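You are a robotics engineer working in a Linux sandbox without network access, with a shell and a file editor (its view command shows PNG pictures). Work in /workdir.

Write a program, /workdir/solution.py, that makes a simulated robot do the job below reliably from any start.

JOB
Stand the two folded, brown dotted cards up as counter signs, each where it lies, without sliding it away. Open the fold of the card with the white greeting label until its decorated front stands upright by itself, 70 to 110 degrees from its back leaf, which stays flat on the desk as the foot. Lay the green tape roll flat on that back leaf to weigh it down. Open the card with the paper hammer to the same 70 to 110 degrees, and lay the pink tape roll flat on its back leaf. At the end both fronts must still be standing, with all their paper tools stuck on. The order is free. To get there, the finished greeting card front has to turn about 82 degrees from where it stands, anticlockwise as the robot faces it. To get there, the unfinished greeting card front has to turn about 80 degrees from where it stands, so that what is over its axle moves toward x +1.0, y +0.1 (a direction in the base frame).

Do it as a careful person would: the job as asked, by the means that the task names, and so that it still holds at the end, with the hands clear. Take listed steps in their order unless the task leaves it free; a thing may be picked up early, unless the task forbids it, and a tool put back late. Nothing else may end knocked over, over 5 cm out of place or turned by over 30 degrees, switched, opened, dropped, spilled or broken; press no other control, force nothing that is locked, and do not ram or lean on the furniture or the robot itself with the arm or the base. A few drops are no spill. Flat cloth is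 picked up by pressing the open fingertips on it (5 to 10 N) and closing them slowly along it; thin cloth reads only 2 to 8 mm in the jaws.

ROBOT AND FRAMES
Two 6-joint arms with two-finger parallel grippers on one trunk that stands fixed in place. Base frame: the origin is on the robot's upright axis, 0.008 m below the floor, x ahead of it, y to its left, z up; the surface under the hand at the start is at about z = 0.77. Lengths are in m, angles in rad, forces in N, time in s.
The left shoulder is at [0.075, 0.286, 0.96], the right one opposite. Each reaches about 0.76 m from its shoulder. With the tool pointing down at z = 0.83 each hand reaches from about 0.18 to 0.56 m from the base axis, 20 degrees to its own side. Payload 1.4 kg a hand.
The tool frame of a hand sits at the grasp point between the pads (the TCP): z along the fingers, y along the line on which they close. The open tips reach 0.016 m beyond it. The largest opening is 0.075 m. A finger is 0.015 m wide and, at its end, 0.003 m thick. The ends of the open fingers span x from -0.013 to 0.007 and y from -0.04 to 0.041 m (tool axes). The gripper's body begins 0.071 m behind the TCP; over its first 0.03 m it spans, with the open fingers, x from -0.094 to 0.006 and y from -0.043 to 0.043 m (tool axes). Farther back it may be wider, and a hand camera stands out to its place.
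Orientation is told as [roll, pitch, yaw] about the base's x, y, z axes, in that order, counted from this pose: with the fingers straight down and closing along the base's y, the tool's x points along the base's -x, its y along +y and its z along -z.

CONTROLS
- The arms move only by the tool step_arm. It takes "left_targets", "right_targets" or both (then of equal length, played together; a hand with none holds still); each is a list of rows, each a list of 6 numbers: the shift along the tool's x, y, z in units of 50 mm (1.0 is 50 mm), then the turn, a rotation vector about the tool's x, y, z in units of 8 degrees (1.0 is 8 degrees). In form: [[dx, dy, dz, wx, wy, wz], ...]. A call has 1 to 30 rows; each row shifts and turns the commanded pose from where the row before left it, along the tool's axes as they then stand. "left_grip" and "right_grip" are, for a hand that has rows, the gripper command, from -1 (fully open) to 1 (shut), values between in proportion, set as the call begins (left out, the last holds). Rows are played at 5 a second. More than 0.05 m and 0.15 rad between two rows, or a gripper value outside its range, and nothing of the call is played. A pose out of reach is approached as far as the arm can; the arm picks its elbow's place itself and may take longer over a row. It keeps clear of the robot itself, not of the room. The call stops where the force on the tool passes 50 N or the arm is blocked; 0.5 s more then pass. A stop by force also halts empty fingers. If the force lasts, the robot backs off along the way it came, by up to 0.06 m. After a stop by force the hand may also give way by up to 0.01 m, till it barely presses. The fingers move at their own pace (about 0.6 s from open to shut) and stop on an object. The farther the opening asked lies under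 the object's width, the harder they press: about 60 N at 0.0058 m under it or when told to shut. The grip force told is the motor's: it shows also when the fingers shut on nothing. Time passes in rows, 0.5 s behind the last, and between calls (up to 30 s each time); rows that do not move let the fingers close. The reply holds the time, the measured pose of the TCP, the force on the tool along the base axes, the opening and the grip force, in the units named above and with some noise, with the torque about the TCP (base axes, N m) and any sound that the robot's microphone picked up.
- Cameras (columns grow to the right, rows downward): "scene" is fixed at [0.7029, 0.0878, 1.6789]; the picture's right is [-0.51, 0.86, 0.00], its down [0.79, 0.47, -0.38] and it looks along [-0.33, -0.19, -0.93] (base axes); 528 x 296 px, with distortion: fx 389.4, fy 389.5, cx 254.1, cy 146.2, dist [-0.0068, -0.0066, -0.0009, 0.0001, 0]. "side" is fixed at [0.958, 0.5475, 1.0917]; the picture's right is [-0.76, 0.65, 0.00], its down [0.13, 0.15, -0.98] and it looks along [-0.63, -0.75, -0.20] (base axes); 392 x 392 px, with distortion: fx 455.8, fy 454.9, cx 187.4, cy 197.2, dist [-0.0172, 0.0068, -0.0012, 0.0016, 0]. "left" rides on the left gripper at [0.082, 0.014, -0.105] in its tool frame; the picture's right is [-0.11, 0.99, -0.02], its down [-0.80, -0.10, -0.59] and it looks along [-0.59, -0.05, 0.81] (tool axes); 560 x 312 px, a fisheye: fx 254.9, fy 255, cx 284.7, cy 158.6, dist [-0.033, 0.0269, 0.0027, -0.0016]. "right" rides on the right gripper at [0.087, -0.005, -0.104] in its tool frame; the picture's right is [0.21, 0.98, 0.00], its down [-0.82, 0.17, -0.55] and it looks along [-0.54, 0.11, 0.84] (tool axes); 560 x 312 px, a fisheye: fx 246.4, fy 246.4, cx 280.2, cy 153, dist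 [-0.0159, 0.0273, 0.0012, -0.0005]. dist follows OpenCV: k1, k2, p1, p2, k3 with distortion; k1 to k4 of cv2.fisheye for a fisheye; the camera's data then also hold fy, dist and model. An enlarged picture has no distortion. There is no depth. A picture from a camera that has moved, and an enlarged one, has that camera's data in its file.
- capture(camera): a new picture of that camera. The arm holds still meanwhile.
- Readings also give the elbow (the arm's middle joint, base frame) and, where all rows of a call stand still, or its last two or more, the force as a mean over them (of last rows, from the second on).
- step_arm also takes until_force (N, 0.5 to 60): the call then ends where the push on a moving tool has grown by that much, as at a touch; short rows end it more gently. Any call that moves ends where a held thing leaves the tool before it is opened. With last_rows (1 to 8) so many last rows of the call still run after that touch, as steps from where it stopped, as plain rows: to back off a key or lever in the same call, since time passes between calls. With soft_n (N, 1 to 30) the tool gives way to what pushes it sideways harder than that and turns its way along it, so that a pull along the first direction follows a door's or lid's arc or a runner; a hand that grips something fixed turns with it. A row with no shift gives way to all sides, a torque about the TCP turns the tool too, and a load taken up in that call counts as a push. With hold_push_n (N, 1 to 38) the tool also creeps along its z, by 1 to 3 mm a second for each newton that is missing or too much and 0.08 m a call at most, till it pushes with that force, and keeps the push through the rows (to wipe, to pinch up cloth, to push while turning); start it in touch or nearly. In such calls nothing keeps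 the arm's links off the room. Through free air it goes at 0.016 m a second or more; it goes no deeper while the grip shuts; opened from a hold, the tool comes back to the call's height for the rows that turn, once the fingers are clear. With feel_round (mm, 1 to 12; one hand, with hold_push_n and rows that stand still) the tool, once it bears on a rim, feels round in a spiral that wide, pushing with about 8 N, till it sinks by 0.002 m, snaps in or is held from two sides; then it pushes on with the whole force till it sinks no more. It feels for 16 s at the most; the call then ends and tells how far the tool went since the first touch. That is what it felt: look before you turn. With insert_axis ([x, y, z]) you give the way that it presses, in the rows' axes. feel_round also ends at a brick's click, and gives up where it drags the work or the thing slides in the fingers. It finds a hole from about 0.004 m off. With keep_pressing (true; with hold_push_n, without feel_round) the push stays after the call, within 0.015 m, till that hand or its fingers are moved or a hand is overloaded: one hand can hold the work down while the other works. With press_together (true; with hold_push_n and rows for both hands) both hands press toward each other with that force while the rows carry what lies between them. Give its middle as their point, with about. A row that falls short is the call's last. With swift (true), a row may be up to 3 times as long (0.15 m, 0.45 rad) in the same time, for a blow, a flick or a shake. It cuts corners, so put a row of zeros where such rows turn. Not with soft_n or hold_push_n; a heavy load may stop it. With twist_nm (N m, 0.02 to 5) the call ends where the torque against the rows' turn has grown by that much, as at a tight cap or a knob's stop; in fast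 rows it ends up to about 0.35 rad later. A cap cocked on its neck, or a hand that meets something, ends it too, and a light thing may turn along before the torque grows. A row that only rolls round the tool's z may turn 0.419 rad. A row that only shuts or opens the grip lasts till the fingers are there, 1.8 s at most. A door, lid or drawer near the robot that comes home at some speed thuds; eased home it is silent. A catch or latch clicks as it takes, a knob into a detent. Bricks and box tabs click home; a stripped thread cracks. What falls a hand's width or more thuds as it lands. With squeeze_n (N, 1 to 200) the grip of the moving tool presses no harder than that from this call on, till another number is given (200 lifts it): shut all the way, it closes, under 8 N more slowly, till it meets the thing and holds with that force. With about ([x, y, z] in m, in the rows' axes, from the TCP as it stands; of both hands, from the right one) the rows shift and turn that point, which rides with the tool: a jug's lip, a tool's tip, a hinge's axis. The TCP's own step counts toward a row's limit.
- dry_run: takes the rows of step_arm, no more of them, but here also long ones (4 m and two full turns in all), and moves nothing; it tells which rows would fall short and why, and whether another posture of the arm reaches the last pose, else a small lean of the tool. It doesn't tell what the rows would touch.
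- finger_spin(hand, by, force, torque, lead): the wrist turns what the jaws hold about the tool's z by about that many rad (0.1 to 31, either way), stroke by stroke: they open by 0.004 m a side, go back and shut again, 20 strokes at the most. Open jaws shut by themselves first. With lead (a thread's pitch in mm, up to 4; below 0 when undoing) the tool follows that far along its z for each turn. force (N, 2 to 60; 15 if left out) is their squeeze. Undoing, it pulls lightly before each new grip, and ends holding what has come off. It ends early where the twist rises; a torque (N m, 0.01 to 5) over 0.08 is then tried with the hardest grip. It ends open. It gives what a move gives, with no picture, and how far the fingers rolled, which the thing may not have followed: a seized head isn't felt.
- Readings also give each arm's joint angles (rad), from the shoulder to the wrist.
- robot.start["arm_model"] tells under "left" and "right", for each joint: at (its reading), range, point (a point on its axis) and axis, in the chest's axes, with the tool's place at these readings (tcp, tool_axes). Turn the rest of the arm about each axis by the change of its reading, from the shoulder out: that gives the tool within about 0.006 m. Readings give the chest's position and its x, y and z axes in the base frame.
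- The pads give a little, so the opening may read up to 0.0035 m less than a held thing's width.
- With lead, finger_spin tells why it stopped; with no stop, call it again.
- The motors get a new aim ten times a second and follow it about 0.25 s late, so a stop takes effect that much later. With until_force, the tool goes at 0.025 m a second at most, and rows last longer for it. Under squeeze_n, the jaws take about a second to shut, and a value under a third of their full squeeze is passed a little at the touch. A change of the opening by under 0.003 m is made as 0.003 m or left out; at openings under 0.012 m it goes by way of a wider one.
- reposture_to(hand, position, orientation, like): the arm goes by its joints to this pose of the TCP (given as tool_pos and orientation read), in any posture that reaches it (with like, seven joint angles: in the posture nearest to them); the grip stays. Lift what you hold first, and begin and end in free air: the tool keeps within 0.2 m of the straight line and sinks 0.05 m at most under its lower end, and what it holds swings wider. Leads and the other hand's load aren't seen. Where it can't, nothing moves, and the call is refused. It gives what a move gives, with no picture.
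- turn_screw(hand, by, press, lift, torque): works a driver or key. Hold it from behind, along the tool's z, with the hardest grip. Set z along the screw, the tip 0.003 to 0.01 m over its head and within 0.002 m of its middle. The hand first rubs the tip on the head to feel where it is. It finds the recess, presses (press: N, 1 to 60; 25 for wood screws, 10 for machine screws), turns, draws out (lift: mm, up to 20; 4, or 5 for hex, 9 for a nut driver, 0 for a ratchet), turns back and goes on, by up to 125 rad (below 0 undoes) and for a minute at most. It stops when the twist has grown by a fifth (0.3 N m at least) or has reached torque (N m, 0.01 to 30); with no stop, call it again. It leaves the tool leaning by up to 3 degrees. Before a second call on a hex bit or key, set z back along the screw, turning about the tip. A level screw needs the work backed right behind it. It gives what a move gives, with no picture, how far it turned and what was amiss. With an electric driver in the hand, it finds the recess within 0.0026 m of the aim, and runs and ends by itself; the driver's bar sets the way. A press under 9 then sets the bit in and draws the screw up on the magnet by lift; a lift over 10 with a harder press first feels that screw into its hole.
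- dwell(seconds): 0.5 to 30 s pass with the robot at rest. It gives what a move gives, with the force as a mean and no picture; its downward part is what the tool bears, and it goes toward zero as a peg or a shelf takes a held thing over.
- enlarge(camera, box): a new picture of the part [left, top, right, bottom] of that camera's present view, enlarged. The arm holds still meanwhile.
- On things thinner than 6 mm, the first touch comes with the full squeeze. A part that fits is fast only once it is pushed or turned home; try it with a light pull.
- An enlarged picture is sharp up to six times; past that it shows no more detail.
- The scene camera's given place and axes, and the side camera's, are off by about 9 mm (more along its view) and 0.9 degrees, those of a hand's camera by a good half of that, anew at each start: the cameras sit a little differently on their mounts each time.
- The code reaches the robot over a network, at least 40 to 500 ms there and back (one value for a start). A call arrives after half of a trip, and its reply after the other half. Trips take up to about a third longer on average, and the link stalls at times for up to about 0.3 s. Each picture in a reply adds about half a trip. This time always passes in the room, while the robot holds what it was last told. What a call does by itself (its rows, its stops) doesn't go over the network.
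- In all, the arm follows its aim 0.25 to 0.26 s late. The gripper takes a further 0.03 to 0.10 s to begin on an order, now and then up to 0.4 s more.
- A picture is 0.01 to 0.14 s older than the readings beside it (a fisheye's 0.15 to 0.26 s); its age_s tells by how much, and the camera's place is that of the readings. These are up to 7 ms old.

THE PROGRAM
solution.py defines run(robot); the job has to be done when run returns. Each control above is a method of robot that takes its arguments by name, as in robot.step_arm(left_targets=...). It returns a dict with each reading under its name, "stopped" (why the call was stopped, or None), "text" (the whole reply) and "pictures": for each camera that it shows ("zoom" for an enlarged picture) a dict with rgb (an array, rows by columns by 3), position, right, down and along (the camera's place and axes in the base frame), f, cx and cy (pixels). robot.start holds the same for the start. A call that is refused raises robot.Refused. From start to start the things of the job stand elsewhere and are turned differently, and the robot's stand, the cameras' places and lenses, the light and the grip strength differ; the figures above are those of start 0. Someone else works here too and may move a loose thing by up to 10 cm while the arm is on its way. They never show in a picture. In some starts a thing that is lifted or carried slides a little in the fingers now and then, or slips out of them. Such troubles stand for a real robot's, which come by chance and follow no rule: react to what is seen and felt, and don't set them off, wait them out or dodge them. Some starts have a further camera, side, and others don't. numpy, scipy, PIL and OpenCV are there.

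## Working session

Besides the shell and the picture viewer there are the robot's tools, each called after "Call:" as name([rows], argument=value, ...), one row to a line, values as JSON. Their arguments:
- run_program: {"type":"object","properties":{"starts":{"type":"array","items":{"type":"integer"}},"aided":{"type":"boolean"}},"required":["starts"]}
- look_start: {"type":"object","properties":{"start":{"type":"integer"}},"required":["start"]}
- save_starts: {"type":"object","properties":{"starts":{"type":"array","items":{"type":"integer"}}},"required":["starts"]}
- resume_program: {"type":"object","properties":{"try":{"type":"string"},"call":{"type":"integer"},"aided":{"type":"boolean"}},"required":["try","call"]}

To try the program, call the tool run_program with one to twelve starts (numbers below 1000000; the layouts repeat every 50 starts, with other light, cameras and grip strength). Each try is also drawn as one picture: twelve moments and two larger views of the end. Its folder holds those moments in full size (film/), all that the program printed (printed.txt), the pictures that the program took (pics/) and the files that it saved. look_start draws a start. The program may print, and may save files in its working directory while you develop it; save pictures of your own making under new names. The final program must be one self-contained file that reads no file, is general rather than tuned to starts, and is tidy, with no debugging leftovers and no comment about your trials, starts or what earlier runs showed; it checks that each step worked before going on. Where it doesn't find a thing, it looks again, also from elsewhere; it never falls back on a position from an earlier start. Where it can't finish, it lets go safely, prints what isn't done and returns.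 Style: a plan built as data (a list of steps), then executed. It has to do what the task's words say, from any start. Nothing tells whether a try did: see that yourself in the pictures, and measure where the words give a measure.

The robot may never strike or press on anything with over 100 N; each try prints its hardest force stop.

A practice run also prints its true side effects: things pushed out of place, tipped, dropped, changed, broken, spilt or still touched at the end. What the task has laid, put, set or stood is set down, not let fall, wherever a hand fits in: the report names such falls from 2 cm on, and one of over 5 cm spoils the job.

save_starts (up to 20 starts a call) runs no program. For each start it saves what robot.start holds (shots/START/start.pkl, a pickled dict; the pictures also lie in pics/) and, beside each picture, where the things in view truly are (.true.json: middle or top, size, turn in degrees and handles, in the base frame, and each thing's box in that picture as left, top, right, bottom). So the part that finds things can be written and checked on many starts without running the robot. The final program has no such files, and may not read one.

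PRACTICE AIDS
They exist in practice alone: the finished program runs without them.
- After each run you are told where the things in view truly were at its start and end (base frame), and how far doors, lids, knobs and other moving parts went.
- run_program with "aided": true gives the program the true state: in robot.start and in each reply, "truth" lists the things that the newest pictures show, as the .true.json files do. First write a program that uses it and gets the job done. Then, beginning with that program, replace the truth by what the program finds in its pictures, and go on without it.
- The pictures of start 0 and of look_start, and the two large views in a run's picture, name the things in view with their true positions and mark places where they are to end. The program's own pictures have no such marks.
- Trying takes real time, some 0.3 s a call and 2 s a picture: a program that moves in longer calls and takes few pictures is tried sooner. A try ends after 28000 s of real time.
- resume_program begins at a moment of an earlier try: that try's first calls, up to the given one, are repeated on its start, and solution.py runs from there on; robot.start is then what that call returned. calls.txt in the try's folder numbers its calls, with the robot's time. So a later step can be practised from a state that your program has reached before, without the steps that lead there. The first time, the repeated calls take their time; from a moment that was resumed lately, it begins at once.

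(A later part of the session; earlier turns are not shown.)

```bash
cd /workdir; sed -n 1,520p main.py
```

```text
"""Stand two folded cards up as counter signs and weigh their feet down with tape rolls.

A fingertip first lifts a card's front a little. The shut jaws then go into the fold, one finger
pins the foot and the other pushes the front upright as the jaws open. The places of the things
and the errors of the arms' readings are estimated together from outlines in the hand pictures.
"""
from itertools import product

import cv2
import numpy as np
from scipy.spatial.transform import Rotation

PLAN = [
    ('survey',),
    ('stand', 'hammer card'),
    ('stand', 'label card'),
    ('weigh', 'label card', 'green roll'),
    ('weigh', 'hammer card', 'pink roll'),
]
ATTEMPTS = {'survey': 2, 'stand': 8, 'weigh': 7}

UP = np.array([0.0, 0.0, 1.0])
TOOL_DOWN = np.diag([-1.0, 1.0, -1.0])
OPEN = 0.075                 # widest opening of the jaws
TIP = 0.016                  # fingertips beyond the TCP
CELL = 0.002                 # cell of a top view
CARRY = 0.028                # gap under a carried roll
TRUNK = (0.16, 0.46, 0.86)   # front, half width and top of the arms' platform
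LAG_FORTH = np.radians([0.25, 0.70, 0.75, 0.35, 0.40, 0.45])   # how far the joints trail their command
LAG_BACK = np.radians([0.25, 0.85, 0.25, 0.65, 0.30, 0.40])


class Mishap(Exception):
    """A step did not go as intended."""


# ---------------------------------------------------------------- geometry

def unit(v):
    return np.asarray(v, float) / np.linalg.norm(v)


def ramp(v, zero, one):
    return np.clip((v - zero) / (one - zero), 0, 1)


def rotation(vector):
    return cv2.Rodrigues(np.array(vector, float))[0]


def rotation_vector(matrix):
    return cv2.Rodrigues(matrix)[0].ravel()


def turn(axis, degrees):
    return rotation(np.multiply(axis, np.radians(degrees)))


def heading(degrees):
    return turn(UP, degrees)[:, 0]


def bearing(v):
    return np.degrees(np.arctan2(v[1], v[0]))


def attitude(azimuth, tilt, roll=0):
    """Tool axes: fingers tilted from straight down toward an azimuth, then rolled about themselves."""
    return turn(UP, azimuth) @ turn([0, 1, 0], -tilt) @ TOOL_DOWN @ turn(UP, roll)


def box(xs, ys, zs):
    return np.array(list(product(xs, ys, zs)))


def span(low, high, step):
    return np.linspace(low, high, int(np.ceil(abs(high - low) / step)) + 1)


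def finger_section(z):
    """Far edge (tool x) and thickness of a finger at tool z."""
    at = [-0.054, -0.04, -0.022, TIP]
    return np.interp(z, at, [-0.094, -0.058, -0.04, -0.006]), np.interp(z, at, [0.027, 0.017, 0.009, 0.003])


def hand_parts(width):
    """Convex pieces of the gripper as points in the tool frame."""
    parts = [box(span(-0.094, 0.006, 0.012), span(-0.043, 0.043, 0.012), (-0.068, -0.084, -0.1))]
    for side, (front, back) in product((-1, 1), ((TIP, -0.022), (-0.022, -0.04), (-0.04, -0.066))):
        slices = []
        for z in span(front, back, 0.005):
            far, thick = finger_section(z)
            slices.append(box(span(far, 0.006, 0.008), (side * width / 2, side * (width / 2 + thick)), (z,)))
        parts.append(np.vstack(slices))
    return parts


# ---------------------------------------------------------------- pictures

class Picture:
    """A white-balanced picture with its lens and its camera's pose."""

    def __init__(self, data):
        rgb = np.asarray(data['rgb'], np.float32)
        level = rgb.min(-1)
        self.rgb = rgb * (150 / np.maximum(np.median(rgb[level >= np.percentile(level, 55)], axis=0), 1))
        axes = Rotation.from_matrix(np.array([data['right'], data['down'], data['along']]).T).as_matrix()
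        self.pose = np.array(data['position'], float), axes
        self.focal = np.array([data['f'], data.get('fy', data['f'])])
        self.centre = np.array([data['cx'], data['cy']])
        self.dist = list(data.get('dist', [])) + [0.0] * 4
        self.fisheye = data.get('model') == 'fisheye'
        self.hidden = np.zeros(level.shape, np.uint8)

    def project(self, points, pose=None):
        position, axes = pose or self.pose
        local, k = (points - position) @ axes, self.dist
        if self.fisheye:
            radius = np.hypot(local[..., :1], local[..., 1:2]) + 1e-12
            angle = np.minimum(np.arctan2(radius, local[..., 2:]), 1.6)
            xy = local[..., :2] / radius * angle * np.polyval([k[3], k[2], k[1], k[0], 1], angle ** 2)
        else:
            xy = local[..., :2] / np.maximum(local[..., 2:], 1e-3)
            xy = xy * np.polyval([k[1], k[0], 1], np.minimum((xy ** 2).sum(-1, keepdims=True), 1.5))
        return xy * self.focal + self.centre

    def hide(self, parts, pose):
        for part in parts:
            hull = cv2.convexHull(self.project(part, pose).round().astype(np.int32))
            cv2.fillConvexPoly(self.hidden, hull, 1)
        self.hidden = cv2.dilate(self.hidden, np.ones((9, 9), np.uint8))

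    def shows(self, pixels):
        inner = np.clip(pixels, 3, np.array(self.hidden.shape[::-1]) - 4)
        shown = (inner == pixels).all(-1) & (self.hidden[inner[..., 1].astype(int), inner[..., 0].astype(int)] == 0)
        return shown & (np.linalg.norm((pixels - self.centre) / self.focal, axis=-1) < 1.03)

    def sample(self, pixels):
        return cv2.remap(self.rgb, pixels.astype(np.float32), None, cv2.INTER_LINEAR, borderMode=cv2.BORDER_REPLICATE)

    def top_view(self, middle, half, z):
        """A level grid of places, and how strongly each shows the job's colours."""
        steps = np.arange(-half, half, CELL)
        places = np.stack(np.broadcast_arrays(middle[0] + steps[:, None], middle[1] + steps, z), -1)
        pixels = self.project(places)
        hue, sat, value = np.moveaxis(cv2.cvtColor(self.sample(pixels), cv2.COLOR_RGB2HSV), -1, 0)
        sat = sat * value / (value + 10) * self.shows(pixels)

        def band(mid, half_width):
            return ramp(np.abs((hue - mid + 180) % 360 - 180), half_width + 5, half_width - 5)

        return places, {'yellow': band(47, 14) * ramp(sat, 0.3, 0.55), 'brown': band(8, 25) * ramp(sat, 0.15, 0.35),
                        'pink': band(350, 22) * ramp(sat, 0.12, 0.27), 'green': band(95, 35) * ramp(sat, 0.12, 0.27),
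                        'any': ramp(sat, 0.18, 0.35)}

    def find_edges(self, pixels, colours, reach):
        """Search across an outline (points, points along, points inside) for where its colour ends."""
        along = pixels[1] - pixels[0]
        along /= np.linalg.norm(along, axis=1, keepdims=True) + 1e-9
        normal = along[:, ::-1] * [1, -1]
        inward = ((pixels[2] - pixels[0]) * normal).sum(1)
        normal *= -np.sign(inward)[:, None]
        steps = np.arange(-reach - 2.5, reach + 2.6, 0.5)
        line = pixels[0][:, None] + normal[:, None] * steps[:, None]
        profile = np.mean([self.sample(line + along[:, None] * k) for k in range(-2, 3)], axis=0)
        strength = np.zeros(profile.shape[:2])
        for colour in set(colours):
            strength[colours == colour] = tint(profile[colours == colour], colour)
        i = np.arange(4, len(steps) - 4)
        slope = np.linalg.norm(profile[:, i + 1] - profile[:, i - 1], axis=-1) / (profile.mean((1, 2))[:, None] + 20)
        fades = ramp(np.maximum(strength[:, i - 2], strength[:, i - 4]) - strength[:, i + 4], 0.02, 0.15)
        score = (np.sqrt(slope) * fades * np.exp(-0.5 * (steps[i] / reach) ** 2))[:, 1:-1]
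        score *= (slope[:, 1:-1] >= slope[:, :-2]) & (slope[:, 1:-1] >= slope[:, 2:])
        best = score.argmax(1)
        before, peak, after = (slope[np.arange(len(best)), best + k] for k in range(3))
        offset = steps[i][best + 1] + 0.25 * np.clip((after - before) / (2 * peak - before - after + 1e-9), -1, 1)
        return pixels[0] + normal * offset[:, None], normal, (score.max(1) > 0.08) & (np.abs(inward) > 0.15)


def tint(rgb, colour):
    r, g, b = np.moveaxis(rgb, -1, 0)
    more, less = {'brown': (r, b), 'yellow': (g, b), 'pink': (r, g), 'green': (g, (r + b) / 2)}[colour]
    return (more - less) / (more + less + 20)


def mean_over(field, mask):
    return cv2.filter2D(np.float32(field), -1, np.float32(mask / mask.sum()), borderType=cv2.BORDER_CONSTANT)


def peaks(score, least, apart):
    """Up to three cells of a score map that stand out, the best first."""
    score, found = score.copy(), []
    while len(found) < 3 and score.max() > least:
        row, column = np.unravel_index(score.argmax(), score.shape)
        found.append((row, column))
        cv2.circle(score, (int(column), int(row)), int(apart / CELL), -9, -1)
    return found


# ---------------------------------------------------------------- estimate

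class Estimate:
    """Named blocks of unknowns with one joint covariance."""

    def __init__(self):
        self.mean, self.cov, self.index = np.zeros(0), np.zeros((0, 0)), {}

    def __getitem__(self, key):
        return self.mean[self.index[key]]

    def reset(self, key, mean, sigma):
        if key not in self.index:
            self.index[key] = len(self.mean) + np.arange(len(sigma))
            self.mean, self.cov = np.pad(self.mean, (0, len(sigma))), np.pad(self.cov, (0, len(sigma)))
        i = self.index[key]
        self.cov[i] = self.cov[:, i] = 0
        self.mean[i], self.cov[i, i] = mean, np.square(sigma)

    def sigma(self, key):
        return np.sqrt(self.cov.diagonal()[self.index[key]])

    def loosened(self, key, sigma):
        cov, i = self.cov.copy(), self.index[key][:len(sigma)]
        cov[i, i] += np.square(sigma)
        return cov

    def expect(self, key, mean, sigma):
        """The block's first values have changed to about these."""
        self.mean[self.index[key][:len(mean)]] = mean
        self.cov = self.loosened(key, sigma)

    def fade(self, key, keep, sigma):
        """Partly forget a block that wanders about zero."""
        i = self.index[key]
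        self.mean[i] *= keep
        self.cov[i] *= keep
        self.cov[:, i] *= keep
        self.cov[i, i] += (1 - keep ** 2) * np.square(sigma)

    def improve(self, x, cov, keys, residual, noise, outlier):
        """One robust Gauss-Newton step from x. Gives new values and covariance, and changes nothing."""
        i = np.concatenate([self.index[key] for key in keys])
        error = residual(x)
        jacobian = np.array([residual(x + step) - error for step in 1e-5 * np.eye(len(x))[i]]).T / 1e-5
        weighted = jacobian.T / (noise ** 2 * (1 + (error / outlier) ** 2))
        gain = cov[:, i] @ np.linalg.solve(np.eye(len(i)) + weighted @ jacobian @ cov[np.ix_(i, i)], weighted)
        after = cov - gain @ jacobian @ cov[i]
        return self.mean + gain @ (jacobian @ (x - self.mean)[i] - error), (after + after.T) / 2


# ---------------------------------------------------------------- things

class Thing:
    def __init__(self, estimate):
        self.estimate, self.known = estimate, False
        estimate.reset(self, self.USUAL, self.UNKNOWN)

    @property
    def values(self):
        return self.estimate[self]

    @property
    def desk(self):
        return self.estimate['desk'][0]


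class Card(Thing):
    """Values: x and y of the fold's middle, yaw from the free edge to the fold, opening, length, depth."""
    USUAL = [0, 0, 0, 0.16, 0.149, 0.105]
    UNKNOWN = [0.05, 0.05, 0.3, 0.3, 0.003, 0.002]
    MOVED = UNKNOWN[:4]
    NUDGED = [0.0015, 0.0015, 0.01, 0.005]

    @property
    def yaw(self):
        return np.degrees(self.values[2])

    @property
    def opening(self):
        return np.degrees(self.values[3])

    @property
    def depth(self):
        return self.values[5]

    @property
    def middle(self):
        return self.at(0, self.depth / 2)

    def at(self, along, out, degrees=0):
        """The point so far along the fold and out from it, on a leaf opened by so many degrees."""
        values = np.r_[self.values[:3], np.radians(degrees), 1, 1]
        return self.points(values, self.desk, np.array([along, out, 1]))

    @staticmethod
    def points(values, desk, spots):
        """spots: share of the length from the middle, share of the depth, 0 for the foot or 1 for the front."""
        x, y, yaw, opening, length, depth = values
        inward, left = np.array([np.cos(yaw), np.sin(yaw), 0]), np.array([-np.sin(yaw), np.cos(yaw), 0])
        out = UP * np.sin(spots[..., 2:] * opening) - inward * np.cos(spots[..., 2:] * opening)
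        return [x, y, desk] + spots[..., :1] * length * left + spots[..., 1:2] * depth * out

    @classmethod
    def on_leaf(cls, values, desk, leaf, points):
        """Points as distances along the fold, out from it and above the leaf."""
        origin, left, out = cls.points(np.r_[values[:4], 1, 1], desk, np.array([[0, 0, 0], [1, 0, 0], [0, 1, leaf]]))
        left, out = left - origin, out - origin
        return (points - origin) @ np.array([left, out, np.cross(left, out)]).T

    def distance(self, points):
        length, depth = self.values[4:]
        local = np.abs(self.on_leaf(self.values, self.desk, 1, points) - [0, depth / 2, 0])
        return np.linalg.norm(np.maximum(local - [length / 2, depth / 2, 0], 0), axis=-1).min()

    def outline(self, values, desk, eye):
        """The spots of the rim that the eye sees, with neighbours along and inside, and their colours."""
        shares = np.linspace(0.06, 0.94, 18)
        rows = [[s - 0.5, out, leaf, 0, 1 - 2 * out] for out, leaf in ((1, 0), (1, 1), (0, 1)) for s in shares]
        rows += [[end / 2, s, leaf, -end, 0] for end, leaf in product((-1, 1), (0, 1)) for s in shares[2 - 2 * leaf:]]
        spots, inward = np.hsplit(np.array(rows), [3])
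        source = self.on_leaf(values, desk, 1, eye)
        rim = self.on_leaf(values, desk, 1, self.points(values, desk, spots))
        crossing = (source + (rim - source) * source[2] / (source[2] - rim[:, 2:] + 1e-12))[:, :2] / values[4:]
        outside, front = source[2] > 0, spots[:, 2] > 0
        covered = outside & (np.abs(crossing - [0, 0.5]) < [0.515, 0.53]).all(1)
        seen = np.where(front, outside | (spots[:, 1] > 0), ~covered)
        inward = 0.02 * np.pad(inward, ((0, 0), (0, 1)))
        colours = np.where(front & outside & (spots[:, 1] > 0.86), 'yellow', 'brown')
        return np.stack([spots, spots + np.cross(UP, inward), spots + inward])[:, seen], colours[seen]

    def complete(self, picture, values):
        """The values with the opening at which the front's rim fits the picture best."""
        shares = np.linspace(0.1, 0.9, 14)
        spots = np.array([[[s - 0.5, 1 + gap, 1] for s in shares]
                          + [[end * (0.5 + 0.7 * gap), s, 1] for end in (-1, 1) for s in shares[5:]]
                          for gap in (-0.07, 0.05)])
        trials = [np.r_[values[:3], opening, values[4:]] for opening in np.radians(np.arange(0, 126))]
        pixels = picture.project(np.array([self.points(trial, self.desk, spots) for trial in trials]))
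        inner, outer = (tint(picture.sample(pixels[:, k]), 'brown') for k in (0, 1))
        shown = picture.shows(pixels).all(1)
        score = (ramp(inner - outer, 0, 0.3) * shown).sum(1) / (shown.sum(1) + 6)
        return trials[np.convolve(score, [1, 2, 3, 2, 1], 'same').argmax()]

    def guesses(self, picture, middle, half):
        """Where the picture shows a brown front with its yellow strip or, once opened, a foot's brown rim."""
        length, depth = self.values[4:]
        steps = np.arange(-65, 66) * CELL
        yaws = np.radians(np.arange(-180, 180, 4 if self.known else 6))
        found = []
        for shut in sorted({True, not self.known}, reverse=self.opening < 20):
            places, paint = picture.top_view(middle, half, self.desk + 0.008 * shut)
            scores = []
            for yaw in yaws:
                inward = steps[:, None] * np.cos(yaw) + steps * np.sin(yaw)
                beside = np.abs(steps * np.cos(yaw) - steps[:, None] * np.sin(yaw)) - length / 2
                beyond = np.maximum(np.abs(inward) - depth / 2, beside)
                if shut:
                    strip = inward < -0.31 * depth
                    scores.append(0.5 * mean_over(paint['yellow'], (beyond < 0) & strip)
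                                  + mean_over(paint['brown'], (beyond < 0) & ~strip)
                                  - 0.7 * mean_over(paint['any'], np.abs(beyond - 0.0075) < 0.0065))
                else:
                    off = np.where(inward < 0.005, np.abs(beyond + 0.0015), 1)
                    scores.append(mean_over(paint['brown'], off < 0.0025)
                                  - mean_over(paint['any'], np.abs(off - 0.009) < 0.004))
            scores = np.array(scores)
            for cell in peaks(scores.max(0), 0.55 if shut else 0.1, 0.1 if shut else 0.02):
                yaw = yaws[scores[:, cell[0], cell[1]].argmax()]
                yaw = (yaw - self.values[2] + np.pi) % (2 * np.pi) - np.pi + self.values[2]
                fold = places[cell] + heading(np.degrees(yaw)) * depth / 2
                values = np.r_[fold[:2], yaw, self.USUAL[3], length, depth]
                found.append((places[cell], values if shut else self.complete(picture, values)))
        return found

    def label_contrast(self, picture):
        """How much the whitest label-sized patch of the front outshines the rest."""
        spots = box(np.linspace(-0.4, 0.4, 60), np.linspace(0.08, 0.78, 37), (1,)).reshape(60, 37, 3)
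        white = picture.sample(picture.project(self.points(self.values, self.desk, spots))).min(-1)
        return cv2.blur(white, (7, 20)).max() / (np.median(white) + 5)


class Roll(Thing):
    """Values: x, y, radius, height."""
    USUAL = [0, 0, 0.022, 0.015]
    UNKNOWN = [0.05, 0.05, 0.001, 0.001]
    MOVED = UNKNOWN[:2]
    NUDGED = [0.001, 0.001]

    def __init__(self, estimate, colour):
        super().__init__(estimate)
        self.colour = colour

    @property
    def middle(self):
        return np.r_[self.values[:2], self.desk]

    @staticmethod
    def points(values, desk, spots):
        x, y, radius, height = values
        return [x, y, desk] + spots * [radius, radius, height]

    def distance(self, points):
        local = points - self.middle
        outside = np.stack([np.hypot(local[..., 0], local[..., 1]), local[..., 2]], -1) - self.values[2:]
        return np.linalg.norm(np.maximum(outside, 0), axis=-1).min()

    def outline(self, values, desk, eye):
        """The silhouette: the near half of the lower rim and the far half of the upper one."""
        out = np.array([heading(a) for a in range(0, 360, 10)])
        spots = out + UP * (out[:, :2] @ (eye[:2] - values[:2]) < values[2])[:, None]
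        neighbours = spots + 0.1 * np.cross(UP, out), 0.9 * spots + 0.05 * UP
        return np.stack([spots, *neighbours]), np.full(len(spots), self.colour)

    def complete(self, picture, values):
        return values

    def guesses(self, picture, middle, half):
        """Where the picture shows a ring of the roll's colour."""
        places, paint = picture.top_view(middle, half, self.desk + 0.8 * self.values[3])
        steps = np.arange(-22, 23) * CELL
        radius = np.hypot(steps[:, None], steps) / self.values[2]
        score = (mean_over(paint[self.colour], (radius > 0.68) & (radius < 1))
                 - 0.6 * mean_over(paint[self.colour], radius < 0.36)
                 - mean_over(paint['any'], (radius > 1.36) & (radius < 1.9)))
        return [(places[cell], np.r_[places[cell][:2], self.values[2:]]) for cell in peaks(score, 0.3, 0.04)]


# ---------------------------------------------------------------- arms

class Arm:
    """One arm with its camera. Poses are true ones, as far as the estimate knows the arm's errors."""
    MOUNT = np.repeat([0.005, 0.006], 3)
    ERRORS = np.repeat([0.006, 0.035, 0.01, 0.008, 0.008, 0.003], [1, 5, 6, 3, 2, 3])
    PLAY = np.repeat([0.0008, 0.002], 3)

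    def __init__(self, robot, side, estimate):
        self.robot, self.side, self.estimate = robot, side, estimate
        model = robot.start['arm_model'][side]
        used = np.linalg.norm(model['axis'], axis=1) > 0.5
        chest, axes = np.array(robot.start['chest position']), np.array(robot.start['chest axes'])
        self.rest = np.array(model['at'])[used]
        self.low, self.high = np.array(model['range'])[used].T
        self.pivots = np.array(model['point'])[used] @ axes + chest
        self.axes = np.array([unit(axis) for axis in np.array(model['axis'])[used] @ axes])
        self.tool = model['tcp'] @ axes + chest, Rotation.from_matrix((model['tool_axes'] @ axes).T).as_matrix()
        self.keys = [(side, block) for block in ('mount', 'errors', 'play')]
        for key, sigma in zip(self.keys, (self.MOUNT, self.ERRORS, self.PLAY)):
            estimate.reset(key, 0, sigma)
        self.joints = self.rest
        self.sent = position, tool_axes = self.read(robot.start)
        self.aim = self.last_look = self.joints
        self.way, self.trim = np.zeros(6), np.zeros(6)
        picture = Picture(robot.start['pictures'][side])
        self.mount = tool_axes.T @ (picture.pose[0] - position), tool_axes.T @ picture.pose[1]
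        self.brightest = picture.rgb.mean(-1)
        self.calibrated, self.load = False, None

    def chain(self, joints):
        """Nominal tool pose and Jacobian."""
        spin, shift, pivots, axes = np.eye(3), np.zeros(3), [], []
        for pivot, axis, angle in zip(self.pivots, self.axes, joints - self.rest):
            pivots.append(spin @ pivot + shift)
            axes.append(spin @ axis)
            spin = spin @ rotation(axis * angle)
            shift = pivots[-1] - spin @ pivot
        position = spin @ self.tool[0] + shift
        return position, spin @ self.tool[1], np.hstack([np.cross(axes, position - pivots), axes]).T

    def true_chain(self, joints, x=None):
        """As chain, with the joints' offsets, gain errors and sag, the base's lean and the gears' play."""
        errors, play = ((self.estimate.mean if x is None else x)[self.estimate.index[key]] for key in self.keys[1:])
        bent = joints + errors[:6] + errors[6:12] * (joints - self.rest)
        levers = np.sin(np.cumsum(joints[1:4])) * [1, 1, 0.7]
        bent[1:4] += errors[12:15] * np.cumsum(levers[::-1])[::-1]
        position, axes, jacobian = self.chain(bent)
        lean = rotation([*errors[15:17], 0])
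        position = self.pivots[0] + lean @ (position - self.pivots[0]) + errors[17:] + play[:3]
        return position, rotation(play[3:]) @ lean @ axes, jacobian

    def pose(self, joints=None):
        return self.true_chain(self.joints if joints is None else joints)[:2]

    def camera_on_tool(self, x):
        error = x[self.estimate.index[self.keys[0]]]
        return self.mount[0] + error[:3], rotation(error[3:]) @ self.mount[1]

    def camera(self, x):
        position, axes, _ = self.true_chain(self.joints, x)
        offset, spin = self.camera_on_tool(x)
        return position + axes @ offset, axes @ spin

    def solve(self, chain, pose, joints):
        for _ in range(30):
            position, axes, jacobian = chain(joints)
            error = np.r_[pose[0] - position, rotation_vector(pose[1] @ axes.T)]
            if np.abs(error).max() < 5e-5:
                break
            step = jacobian.T @ np.linalg.solve(jacobian @ jacobian.T + 2e-5 * np.eye(6), error)
            joints = np.clip(joints + step * min(1, 0.5 / np.abs(step).max()), self.low, self.high)
        return joints, np.abs(error).max() < 5e-4

    def facing(self, azimuth):
        """Joints of a raised, drawn-in posture."""
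        swing = np.radians(azimuth - bearing(self.pivots[3] - self.pivots[0]))
        return np.array([self.rest[0] + swing * self.axes[0][2], 0.05, 1.65, 1.35, np.pi / 2, 0])

    def reach(self, poses, joints=None):
        """Joints along straight lines through the poses, or None where the arm cannot follow."""
        if joints is None:
            joints = self.facing(bearing(poses[0][0] - self.pivots[0])) + [0, 0.6, 0, -0.8, 0, 0]
        dense, path = list(poses[:1]), []
        for (start, axes), (end, end_axes) in zip(poses, poses[1:]):
            spin = rotation_vector(end_axes @ axes.T)
            count = int(max(np.linalg.norm(end - start) / 0.02, np.linalg.norm(spin) / 0.15)) + 1
            dense += [(start + (end - start) * s, rotation(spin * s) @ axes) for s in np.arange(1, count + 1) / count]
        for pose in dense:
            joints, reached = self.solve(self.true_chain, pose, joints)
            if not reached or self.leeway(joints) < 0.03:
                return None
            path.append(joints)
```

```bash
cd /workdir; sed -n 521,1000p main.py
```

```text
    def leeway(self, joints):
        return np.minimum(joints - self.low, self.high - joints).min()

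    def body(self, width):
        """Points on the gripper, wrist and camera in the tool frame."""
        lens, spin = self.camera_on_tool(self.estimate.mean)
        housing = lens - 0.02 * spin[:, 2]
        wrist = [heading(a) * 0.034 + [-0.044, 0, z] for a in range(0, 360, 30) for z in span(-0.1, -0.24, 0.02)]
        return np.vstack([*hand_parts(width), wrist, housing + box(*[(-0.011, 0, 0.011)] * 3) @ spin.T,
                          np.linspace(housing, [-0.01, 0, housing[2]], 10)])

    def read(self, reply):
        axes = Rotation.from_euler('xyz', reply[self.side + '_orientation']).as_matrix() @ TOOL_DOWN
        pose = np.array(reply[self.side + '_tool_pos'], float), axes
        self.joints = self.solve(self.chain, pose, self.joints)[0]
        self.width = reply[self.side + '_grip_width']
        return pose

    def command(self):
        """The pose to command so that the joints, which trail, come to their aim."""
        lag = (LAG_FORTH * (1 + self.way) - LAG_BACK * (1 - self.way)) / 2
        return self.chain(np.clip(self.aim + lag + self.trim, self.low, self.high))[:2]

    def row_to(self, joints):
        self.way = np.clip(self.way + (joints - self.aim) / 0.002, -1, 1)
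        self.aim = joints
        (position, axes), self.sent = self.sent, self.command()
        spin = np.degrees(rotation_vector(axes.T @ self.sent[1]))
        return np.r_[axes.T @ (self.sent[0] - position) / 0.05, spin / 8].tolist()

    def play(self, path, pace=0.028, width=None, touching=False, **options):
        """Move along a path of joints by at most pace metres a row, easing in and out."""
        path = np.vstack([self.aim, *path])
        poses = [self.chain(joints) for joints in path]
        lengths = [max(np.linalg.norm(b[0] - a[0]) / pace, np.linalg.norm(rotation_vector(a[1].T @ b[1])) / 0.1,
                       np.abs(change).max() / 0.12, 1e-6) for a, b, change in zip(poses, poses[1:], np.diff(path, axis=0))]
        marks = np.r_[0, np.cumsum(lengths)]
        shares = np.cumsum([0.5] + [1] * int(marks[-1]) + [0.5, 0.2, 0])
        stations = np.array([np.interp(shares / shares[-1] * marks[-1], marks, joint) for joint in path.T]).T
        if width is not None:
            options[self.side + '_grip'] = float(1 - 2 * width / OPEN)
        for part in np.array_split(stations, (len(stations) + 29) // 30):
            before = self.sent, self.aim
            try:
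                reply = self.robot.step_arm(**{self.side + '_targets': [self.row_to(j) for j in part]}, **options)
            except self.robot.Refused as refusal:
                self.sent, self.aim = before
                raise Mishap(f'a move was refused: {refusal}')
            self.joints = self.aim
            self.read(reply)
            if reply['stopped'] or np.linalg.norm(self.chain(self.aim)[0] - self.chain(self.joints)[0]) > 0.03:
                self.aim, self.trim = self.joints, np.zeros(6)
                self.sent = self.command()
                raise Mishap(reply['stopped'] or 'the arm fell short')
        if not touching:
            self.trim = np.clip(self.trim + 0.7 * np.clip(self.aim - self.joints, -0.015, 0.015), -0.08, 0.08)

    def line(self, poses, pace, **options):
        path = self.reach([self.pose(self.aim), *poses], self.aim)
        if path is None:
            raise Mishap('a pose is out of reach')
        self.play(path, pace, **options)

    def look(self):
        picture = Picture(self.robot.capture(camera=self.side)['pictures'][self.side])
        axes = picture.pose[1] @ self.mount[1].T
        self.joints = self.solve(self.chain, (picture.pose[0] - axes @ self.mount[0], axes), self.joints)[0]
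        keep = 0.8 * np.exp(-np.linalg.norm(self.joints - self.last_look))
        self.estimate.fade(self.keys[2], keep, self.PLAY)
        self.last_look = self.joints
        self.brightest = np.maximum(self.brightest, picture.rgb.mean(-1))
        parts = hand_parts(self.width) + ([] if self.load is None else [self.load])
        picture.hide(parts, self.camera_on_tool(self.estimate.mean))
        picture.pose = self.camera(self.estimate.mean)
        return picture

    def fit_fingertips(self, picture):
        """Place the camera on the tool by the open fingertips, which have stayed dark in all its pictures."""
        tips, pixels = box((0.0055,), (-OPEN / 2 - 0.002, OPEN / 2 + 0.002), (TIP - 0.0005,)), []
        for tip in tips:
            at, base, beside = picture.project(tip + np.array([[0, 0, 0], [0, 0, -0.02], [0, 0.02, 0]]), self.mount)
            across = beside - at
            down = across[::-1] * [1, -1]
            down *= np.sign(down @ (base - at))
            steps = np.linspace(-1.2, 1.2, 321)
            grid = np.float32(at + steps[:, None, None] * down + steps[:, None] * across)
            patch = cv2.remap(self.brightest, grid, None, cv2.INTER_CUBIC, borderMode=cv2.BORDER_REPLICATE)
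            dark = patch < np.percentile(patch, [1, 65]) @ [0.55, 0.45]
            _, blobs, stats, _ = cv2.connectedComponentsWithStats(np.uint8(dark))
            rows, columns = np.nonzero(blobs == 1 + stats[1:, cv2.CC_STAT_AREA].argmax())
            pixels.append(grid[rows.min(), round(columns[rows < rows.min() + 8].mean())])

        def residual(x):
            return (picture.project(tips, self.camera_on_tool(x)) - pixels).ravel()

        x = self.estimate.mean
        for _ in range(3):
            x, cov = self.estimate.improve(x, self.estimate.cov, self.keys[:1], residual, 0.4, np.inf)
        if np.abs(residual(x)).max() < 1.2 and np.linalg.norm(self.camera_on_tool(x)[0] - self.mount[0]) < 0.025:
            self.estimate.mean, self.estimate.cov, self.calibrated = x, cov, True


def lower_fingertip(yaw, roll, width):
    """With the jaws one above the other: the leading corner of the lower finger, in the tool frame."""
    side = np.sign(roll)
    return np.array([-side * 0.005 * np.clip(yaw / 15, -1, 1), -side * (width / 2 + 0.0015), TIP])


def grasp_pose(place, azimuth, tilt, lift=0.0):
    """The pose that has a roll at this place between the fingers, their tips just clear of the desk."""
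    axes = attitude(azimuth, tilt)
    return place + UP * (0.0025 + lift) - axes @ [0.0055 * min(1, tilt / 25), 0, TIP], axes


# ---------------------------------------------------------------- the job

class Job:
    def __init__(self, robot):
        self.robot, self.estimate = robot, Estimate()
        self.estimate.reset('desk', 0.77, [0.02])
        self.arms = [Arm(robot, side, self.estimate) for side in ('right', 'left')]
        self.arm = None
        self.things = {'label card': Card(self.estimate), 'hammer card': Card(self.estimate),
                       'green roll': Roll(self.estimate, 'green'), 'pink roll': Roll(self.estimate, 'pink')}
        self.cards = [thing for thing in self.things.values() if isinstance(thing, Card)]

    @property
    def desk(self):
        return self.estimate['desk'][0]

    # ---- moving

    def clearance(self, arm, path, body, ignore=()):
        """Least gap between the hand and the room along a path. The fingers' ends may come near the desk."""
        points = np.array([position + body @ axes.T for position, axes in map(arm.pose, path)])
        gaps = [points[:, body[:, 2] < -0.04, 2].min() - self.desk,
                np.linalg.norm(np.maximum(np.abs(points) - TRUNK, 0), axis=-1).min() - 0.012]
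        return min(gaps + [thing.distance(points) for thing in self.things.values()
                           if thing.known and thing not in ignore])

    def choose(self, arm, options, poses_for, body, ignore=(), room=0.012):
        """The best of the (cost, *parameters) whose poses the arm can follow, with room and leeway counted in."""
        best, least = None, np.inf
        for cost, *parameters in sorted(options):
            if cost >= least:
                break
            poses = poses_for(*parameters)
            wrists = [position + axes @ arm.tool[1].T @ (arm.pivots[3] - arm.tool[0]) for position, axes in poses]
            if np.linalg.norm(wrists - arm.pivots[0], axis=1).max() > 0.6:
                continue
            path = arm.reach(poses)
            if path is None:
                continue
            gap = self.clearance(arm, path, body, ignore)
            cost += 4 * ramp(gap, room, 0.003) + 2 * ramp(arm.leeway(path), 0.25, 0.03)
            cost += 2 * ramp(path[:, 2].min(), 0.6, 0.15)
            if gap > 0.003 and cost < least:
                best, least = parameters, cost
        return best

    def travel(self, goal, width=OPEN):
        """Go to these joints through free air, by way of higher poses if need be."""
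        arm = self.arm
        body = np.vstack([arm.body(arm.width), *hand_parts(width)])
        need = min(0.02, self.clearance(arm, [arm.aim, goal], body) - 0.002)
        floor = min(self.lowest(arm.aim, body), self.lowest(goal, body), self.desk + 0.03) - 0.002

        def raised(joints, lift):
            position, axes = arm.pose(joints)
            inward = unit((arm.pivots[0] - position) * [1, 1, 0]) * ramp(position[0], 0.3, 0.5)
            return arm.solve(arm.true_chain, (position + lift * (UP + 0.6 * inward), axes), joints)[0]

        routes = [[raised(arm.aim, a), raised(goal, b)] for a, b in sorted(product((0, 0.05, 0.12), repeat=2), key=sum)]
        routes.append([raised(arm.aim, 0.08), arm.facing(bearing(arm.pose(goal)[0] - arm.pivots[0])), raised(goal, 0.08)])
        for route in routes:
            stops = [arm.aim, *route, goal]
            path = np.vstack([np.linspace(a, b, int(np.abs(b - a).max() / 0.06) + 2) for a, b in zip(stops, stops[1:])])
            if self.clearance(arm, path, body) >= need and min(self.lowest(joints, body) for joints in path) >= floor:
                return arm.play(path, width=width)
        raise Mishap('no free way for the hand')

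    def lowest(self, joints, body):
        position, axes = self.arm.pose(joints)
        return position[2] + (body @ axes[2]).min()

    def travel_to(self, pose, width=OPEN):
        path = self.arm.reach([pose])
        if path is None:
            raise Mishap('a pose is out of reach')
        self.travel(path[0], width)

    def park(self):
        self.travel(self.arm.facing(np.sign(self.arm.pivots[0][1]) * 50))

    def use(self, arm):
        """Make this the working arm, with the other one out of its way."""
        if self.arm is not arm:
            self.arm = next(other for other in self.arms if other is not arm)
            self.park()
            self.arm = arm
        if not arm.calibrated and all(card.known for card in self.cards):
            self.calibrate()

    def choose_arm(self, plan_for):
        """Take up the first arm for which there is a plan, and give that plan."""
        for arm in self.arms:
            plan = plan_for(arm)
            if plan is not None:
                self.use(arm)
                return plan
        raise Mishap('neither hand can get there')

    # ---- seeing

    def fit(self, picture, thing, guess, loose):
        """Fit the thing's outline to the picture, starting from a guess. Keeps the result if it is good."""
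        arm, estimate = self.arm, self.estimate
        keys, own, desk = [*arm.keys, thing, 'desk'], estimate.index[thing], estimate.index['desk'][0]
        x, prior = estimate.mean, estimate.loosened(thing, loose)

        def pixels_of(spots, x):
            return picture.project(thing.points(x[own], x[desk], spots), arm.camera(x))

        spots = thing.outline(guess, self.desk, picture.pose[0])[0][0]
        target = picture.project(thing.points(guess, self.desk, spots))
        for _ in range(3):
            x, cov = estimate.improve(x, prior, keys, lambda x: (pixels_of(spots, x) - target).ravel(), 8, np.inf)
        for reach in (9, 7, 5, 3, 2, 2):
            spots, colours = thing.outline(x[own], x[desk], arm.camera(x)[0])
            pixels = pixels_of(spots, x)
            shown = picture.shows(pixels[0])
            if shown.mean() < 0.3:
                return False
            target, normal, found = picture.find_edges(pixels[:, shown], colours[shown], reach)
            if found.mean() < 0.4:
                return False

            def residual(x):
                return ((pixels_of(spots[0][shown], x) - target) * normal).sum(1)[found]

            x, cov = estimate.improve(x, prior, keys, residual, 1.0, reach / 3)
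        matched = (np.abs(residual(x)) < 1.2).sum() / shown.sum()
        surprise = (x - estimate.mean) @ np.linalg.solve(prior, x - estimate.mean)
        if matched < 0.7 or surprise > 40:
            return False
        estimate.mean, estimate.cov, picture.pose = x, cov, arm.camera(x)
        return True

    def guesses(self, picture, thing, middle, half):
        others = [other for other in self.things.values()
                  if other is not thing and other.known and type(other) is type(thing) is Card]
        return [(place, values) for place, values in thing.guesses(picture, middle, half)
                if all(np.linalg.norm(place - other.middle) > 0.09 for other in others)]

    def measure(self, picture, thing, near=None):
        """Update a thing from a hand picture, also if it has moved. Tells whether it was seen."""
        if thing.known:
            if self.fit(picture, thing, thing.complete(picture, thing.values), thing.NUDGED):
                return True
        for _, guess in self.guesses(picture, thing, thing.middle if near is None else near, 0.2):
            if not thing.known:
                self.estimate.reset(thing, guess, thing.UNKNOWN)
            if any(self.fit(picture, thing, guess, loose) for loose in (thing.NUDGED, thing.MOVED)):
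                thing.known = True
                return True
        return False

    def view(self, place, distance=0.27, elevation=55, swing=0, roll=None, card=None):
        """Take a picture of a place from about this distance and direction; of a card, not along its front."""
        arm = self.arm
        radial = bearing(place - arm.pivots[0])
        sight = turn([0, 1, 0], 21)
        rolls = (0, -80, 80) if roll is None else (roll, roll / 2, 0)

        def poses_for(azimuth, height, spin, away):
            axes = attitude(azimuth, 90 - height, spin)
            return [(place - axes[:, 2] * away - axes @ sight @ arm.mount[0], axes @ sight)]

        options, now = [], arm.pose()[1]
        for aside, height, spin, more in product((-40, -20, 0, 20, 40), range(25, 76, 10), set(rolls), (0, 0.05, 0.1)):
            axes = attitude(radial + aside, 90 - height, spin)
            cost = abs(aside - swing) / 40 + abs(height - elevation) / 20 + 10 * more
            cost += np.linalg.norm(rotation_vector(now.T @ axes @ sight)) if roll is None else abs(spin - roll) / 30
            if card:
                across = card.at(0, 1, card.opening + 90) - card.at(0, 0)
                cost += 6 * ramp(abs(across @ axes[:, 2]), 0.45, 0) + 2 * ramp(heading(card.yaw) @ axes[:, 2], 0.3, 0)
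            options.append((cost, radial + aside, height, spin, distance + more))
        best = self.choose(arm, options, poses_for, arm.body(OPEN), room=0.04)
        if best is None:
            raise Mishap('no place to look from')
        self.travel_to(poses_for(*best)[0])
        return arm.look()

    def likely_places(self, thing):
        """Where to look for a thing, and from how far: where it was, where the scene camera has it, all over."""
        if thing.known:
            middle = (thing.middle + thing.at(0, thing.depth / 2, thing.opening)) / 2 if thing in self.cards else thing.middle
            yield from ((middle, 0.28, 55, 0), (middle, 0.36, 45, -20), (middle, 0.32, 65, 20))
        scene = Picture(self.robot.capture(camera='scene')['pictures']['scene'])
        for place, _ in self.guesses(scene, thing, (0.55, 0), 0.44):
            yield place, 0.3, 55, 0
        for x, y in product((0.6, 0.4) if thing in self.cards else (0.27, 0.42, 0.58), (-0.25, 0, 0.25)):
            yield np.array([x, y, self.desk]), 0.36, 55, 0

    def find(self, thing):
        for place, *direction in self.likely_places(thing):
            picture = self.view(place, *direction, card=thing if thing in self.cards and thing.known else None)
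            if self.measure(picture, thing, place):
                return picture
        raise Mishap('a thing is nowhere to be seen')

    def calibrate(self):
        """Learn the working arm's errors from views of the cards in different postures."""
        views = [(0.24, 45, -20, 70), (0.33, 55, 20, 0), (0.24, 35, 0, -70), (0.3, 45, -20, 0), (0.27, 55, 20, 40)]
        count = 0
        for view, card in product(views, self.cards):
            picture = self.view(card.middle, *view, card=card)
            if self.measure(picture, card):
                count += 1
                for other in set(self.cards) - {card}:
                    self.fit(picture, other, other.values, other.NUDGED)
            if count >= 6:
                self.arm.fit_fingertips(picture)
                if self.arm.calibrated:
                    return
        raise Mishap('the hand camera could not be calibrated')

    # ---- survey

    def survey_done(self):
        return self.arm is not None and self.arm.calibrated

    def survey(self):
        self.use(self.arms[0])
        contrast = [card.label_contrast(self.find(card)) for card in self.cards]
        self.things['hammer card'], self.things['label card'] = (self.cards[i] for i in np.argsort(contrast))
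        self.calibrate()
        for thing in self.things.values():
            if not thing.known:
                self.find(thing)

    # ---- standing a card up

    def stand_done(self, card):
        self.find(card)
        return abs(card.opening - 90) < 10

    def stand(self, card):
        if card.opening < 27:
            self.hook(card)
        else:
            self.spread(card)

    def confirm(self, thing):
        """Take a close look just before touching a thing."""
        before = thing.middle
        if not self.measure(self.arm.look(), thing) or np.linalg.norm(thing.middle - before) > 0.012:
            raise Mishap('a thing is not where it was')

    def hook(self, card):
        """Slip the lower fingertip between the leaves and lift the front a little way."""
        def poses_for(along, yaw, tilt, roll):
            slant = np.cos(np.radians(yaw))
            gap = card.depth * np.sin(np.radians(card.opening))
            height = max(0.42 * gap, 0.002)
            inside = np.clip((gap - height - 0.0015) * slant * np.tan(np.radians(tilt)), 0.007, 0.02)
            edge = card.at(along, card.depth, card.opening) - UP * (gap - height)
            ahead = heading(card.yaw + yaw) / slant
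            marks = [(edge + ahead * (inside + forth) - ahead * inside + UP * lift, tilt)
                     for forth, lift in ((-0.05, 0.03), (-0.035, 0.004), (-0.02, 0), (-0.007, 0), (inside, 0))]
            along, out, _ = card.on_leaf(card.values, card.desk, 0, marks[-1][0])
            radius = out / np.cos(np.radians(card.opening))
            marks += [(card.at(along, radius, angle), tilt + 12 * ramp(angle - card.opening, -3, 8))
                      for angle in span(card.opening, 37, 5)]
            marks.append((marks[-1][0] - 0.04 * ahead, marks[-1][1]))
            frames = [(tip, attitude(card.yaw + yaw, lean, roll)) for tip, lean in marks]
            return [(tip - axes @ lower_fingertip(yaw, roll, OPEN), axes) for tip, axes in frames]

        options = [(abs(along) * 60 + (yaw / 25) ** 2 + abs(tilt - 64) / 5, along, yaw, tilt, roll) for along, yaw, tilt, roll
                   in product((0, -0.02, 0.02), range(-50, 51, 10), (64, 59), (90, -90))]
        plan = self.choose_arm(lambda arm: self.choose(arm, options, poses_for, arm.body(OPEN), [card], 0.01))
        self.travel_to(poses_for(*plan)[0])
        for station in (1, 2, 3):
            self.arm.line([poses_for(*plan)[station]], 0.005)
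            self.confirm(card)
        poses = poses_for(*plan)
        self.estimate.expect(card, np.r_[card.values[:3], np.radians(35)], [0.005, 0.005, 0.05, 0.3])
        self.arm.line(poses[4:5], 0.005)
        self.arm.line(poses[5:-1], 0.005)
        self.arm.line(poses[-1:], 0.012)

    def spread(self, card):
        """Go into the fold with shut jaws, pin the foot with the lower finger and open the jaws."""
        def pose_at(along, yaw, tilt, roll, short, width=0.0, lift=0.0, back=0.0):
            axes = attitude(card.yaw + yaw, tilt, roll)
            out = (OPEN + 0.003) * abs(axes[:, 1] @ heading(card.yaw)) - 0.001 + short
            tip = card.at(along, out) + UP * (0.0012 + lift)
            tip -= heading(card.yaw + yaw) * back * (card.depth + 0.025 - out) / np.cos(np.radians(yaw))
            return tip - axes @ lower_fingertip(yaw, roll, width), axes

        def poses_for(*plan):
            return [pose_at(*plan, lift=lift, back=back) for lift, back in ((0.02, 1.1), (0.007, 0.75), (0.006, 0))]

        options = [(abs(along) * 25 + (yaw / 30) ** 2 + abs(tilt - 53) / 10 + short * 60, along, yaw, tilt, roll, short)
                   for along, yaw, tilt, roll, short
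                   in product((0, -0.025, 0.025, -0.05, 0.05), range(-45, 46, 15), (53, 57), (90, -90), (0, 0.015, 0.03))]
        plan = self.choose_arm(lambda arm: self.choose(arm, options, poses_for, arm.body(0), room=0.008))
        self.travel_to(poses_for(*plan)[0], width=0)
        self.arm.line(poses_for(*plan)[1:2], 0.008)
        self.confirm(card)
        self.arm.line(poses_for(*plan)[2:], 0.008)
        self.arm.line([pose_at(*plan, lift=-0.006)], 0.003, touching=True)
        for width in np.linspace(0, OPEN, 6)[1:]:
            self.arm.line([pose_at(*plan, width, -0.006)], 0.006, width=width, touching=True)
        position, axes = self.arm.pose()
        _, out, height = card.on_leaf(card.values, card.desk, 0, position + axes @ [0, np.sign(plan[3]) * 0.04, TIP])
        self.estimate.expect(card, np.r_[card.values[:3], np.arctan2(height, out)], [0.005, 0.005, 0.05, 0.3])
        self.arm.line([pose_at(*plan, OPEN, 0.012)], 0.004)
        self.arm.line([pose_at(*plan, OPEN, 0.02, 1.1)], 0.015)

    # ---- weighing a foot down

    def weigh_done(self, card, roll):
        picture = self.find(card)
        if not (roll.known and np.linalg.norm(roll.middle - card.middle) < 0.1 and self.measure(picture, roll)):
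            self.find(roll)
        along, out, _ = card.on_leaf(card.values, card.desk, 0, roll.middle)
        margin = np.min(card.values[4:] / 2 - np.abs([along, out - card.depth / 2]))
        return margin > roll.values[2] - 0.003

    def loaded_body(self, arm, roll, tilt):
        position, axes = grasp_pose(roll.middle, 0, tilt)
        rims = np.array([heading(a) + UP * level for a in range(0, 360, 20) for level in (0, 1)])
        return (roll.points(roll.values, roll.desk, rims) - position) @ axes

    def pick_azimuth(self, arm, roll, place, tilt):
        """From which side the hand best comes to a roll at this place, or None."""
        radial = bearing(place - arm.pivots[0])
        plan = self.choose(arm, [(abs(aside) / 30, radial + aside) for aside in range(-60, 61, 15)],
                           lambda azimuth: [grasp_pose(place, azimuth, tilt, lift) for lift in (0.045, 0)],
                           arm.body(OPEN), [roll])
        return plan and plan[0]

    def carry_route(self, arm, roll, tilt, start, end):
        """Poses that take a held roll level from start to end, round what is in the way; or None."""
        ways = []
        for aside in (0, -0.06, 0.06, -0.12, 0.12):
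            middle = (start[0] + end[0]) / 2 + aside * np.cross(UP, unit(end[0] - start[0] + 1e-9))
            ways.append([start, (middle, attitude(bearing(middle - arm.pivots[0]), tilt)), end])
        ways.insert(0, [start, end])
        body = np.vstack([arm.body(2 * roll.values[2]), self.loaded_body(arm, roll, tilt)])
        plan = self.choose(arm, [(0.3 * i, i) for i in range(len(ways))], ways.__getitem__, body, [roll])
        return plan and ways[plan[0]]

    def plan_transfer(self, arm, roll, options, poses_for):
        """options: (cost, tilt, *rest) for the poses of setting down. Gives the pick's azimuth and an option."""
        while options:
            plan = self.choose(arm, options, poses_for, arm.body(0.062), [roll], 0.016)
            if plan is None:
                break
            azimuth = self.pick_azimuth(arm, roll, roll.middle, plan[0])
            if azimuth is not None and self.carry_route(
                    arm, roll, plan[0], grasp_pose(roll.middle, azimuth, plan[0], CARRY), poses_for(*plan)[0]):
                return azimuth, plan
            options = [option for option in options if option[1] != plan[0]]
        return None

    def pick(self, roll, azimuth, tilt):
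        arm = self.arm
        self.travel_to(grasp_pose(roll.middle, azimuth, tilt, 0.045))
        self.confirm(roll)
        for lift in (0.02, 0):
            arm.line([grasp_pose(roll.middle, azimuth, tilt, lift)], 0.006)
            self.confirm(roll)
        arm.play([arm.aim], width=0, touching=True, squeeze_n=15)
        arm.play([arm.aim], touching=True)
        if abs(arm.width - 2 * roll.values[2] + 0.002) > 0.006:
            raise Mishap('the jaws missed the roll')
```

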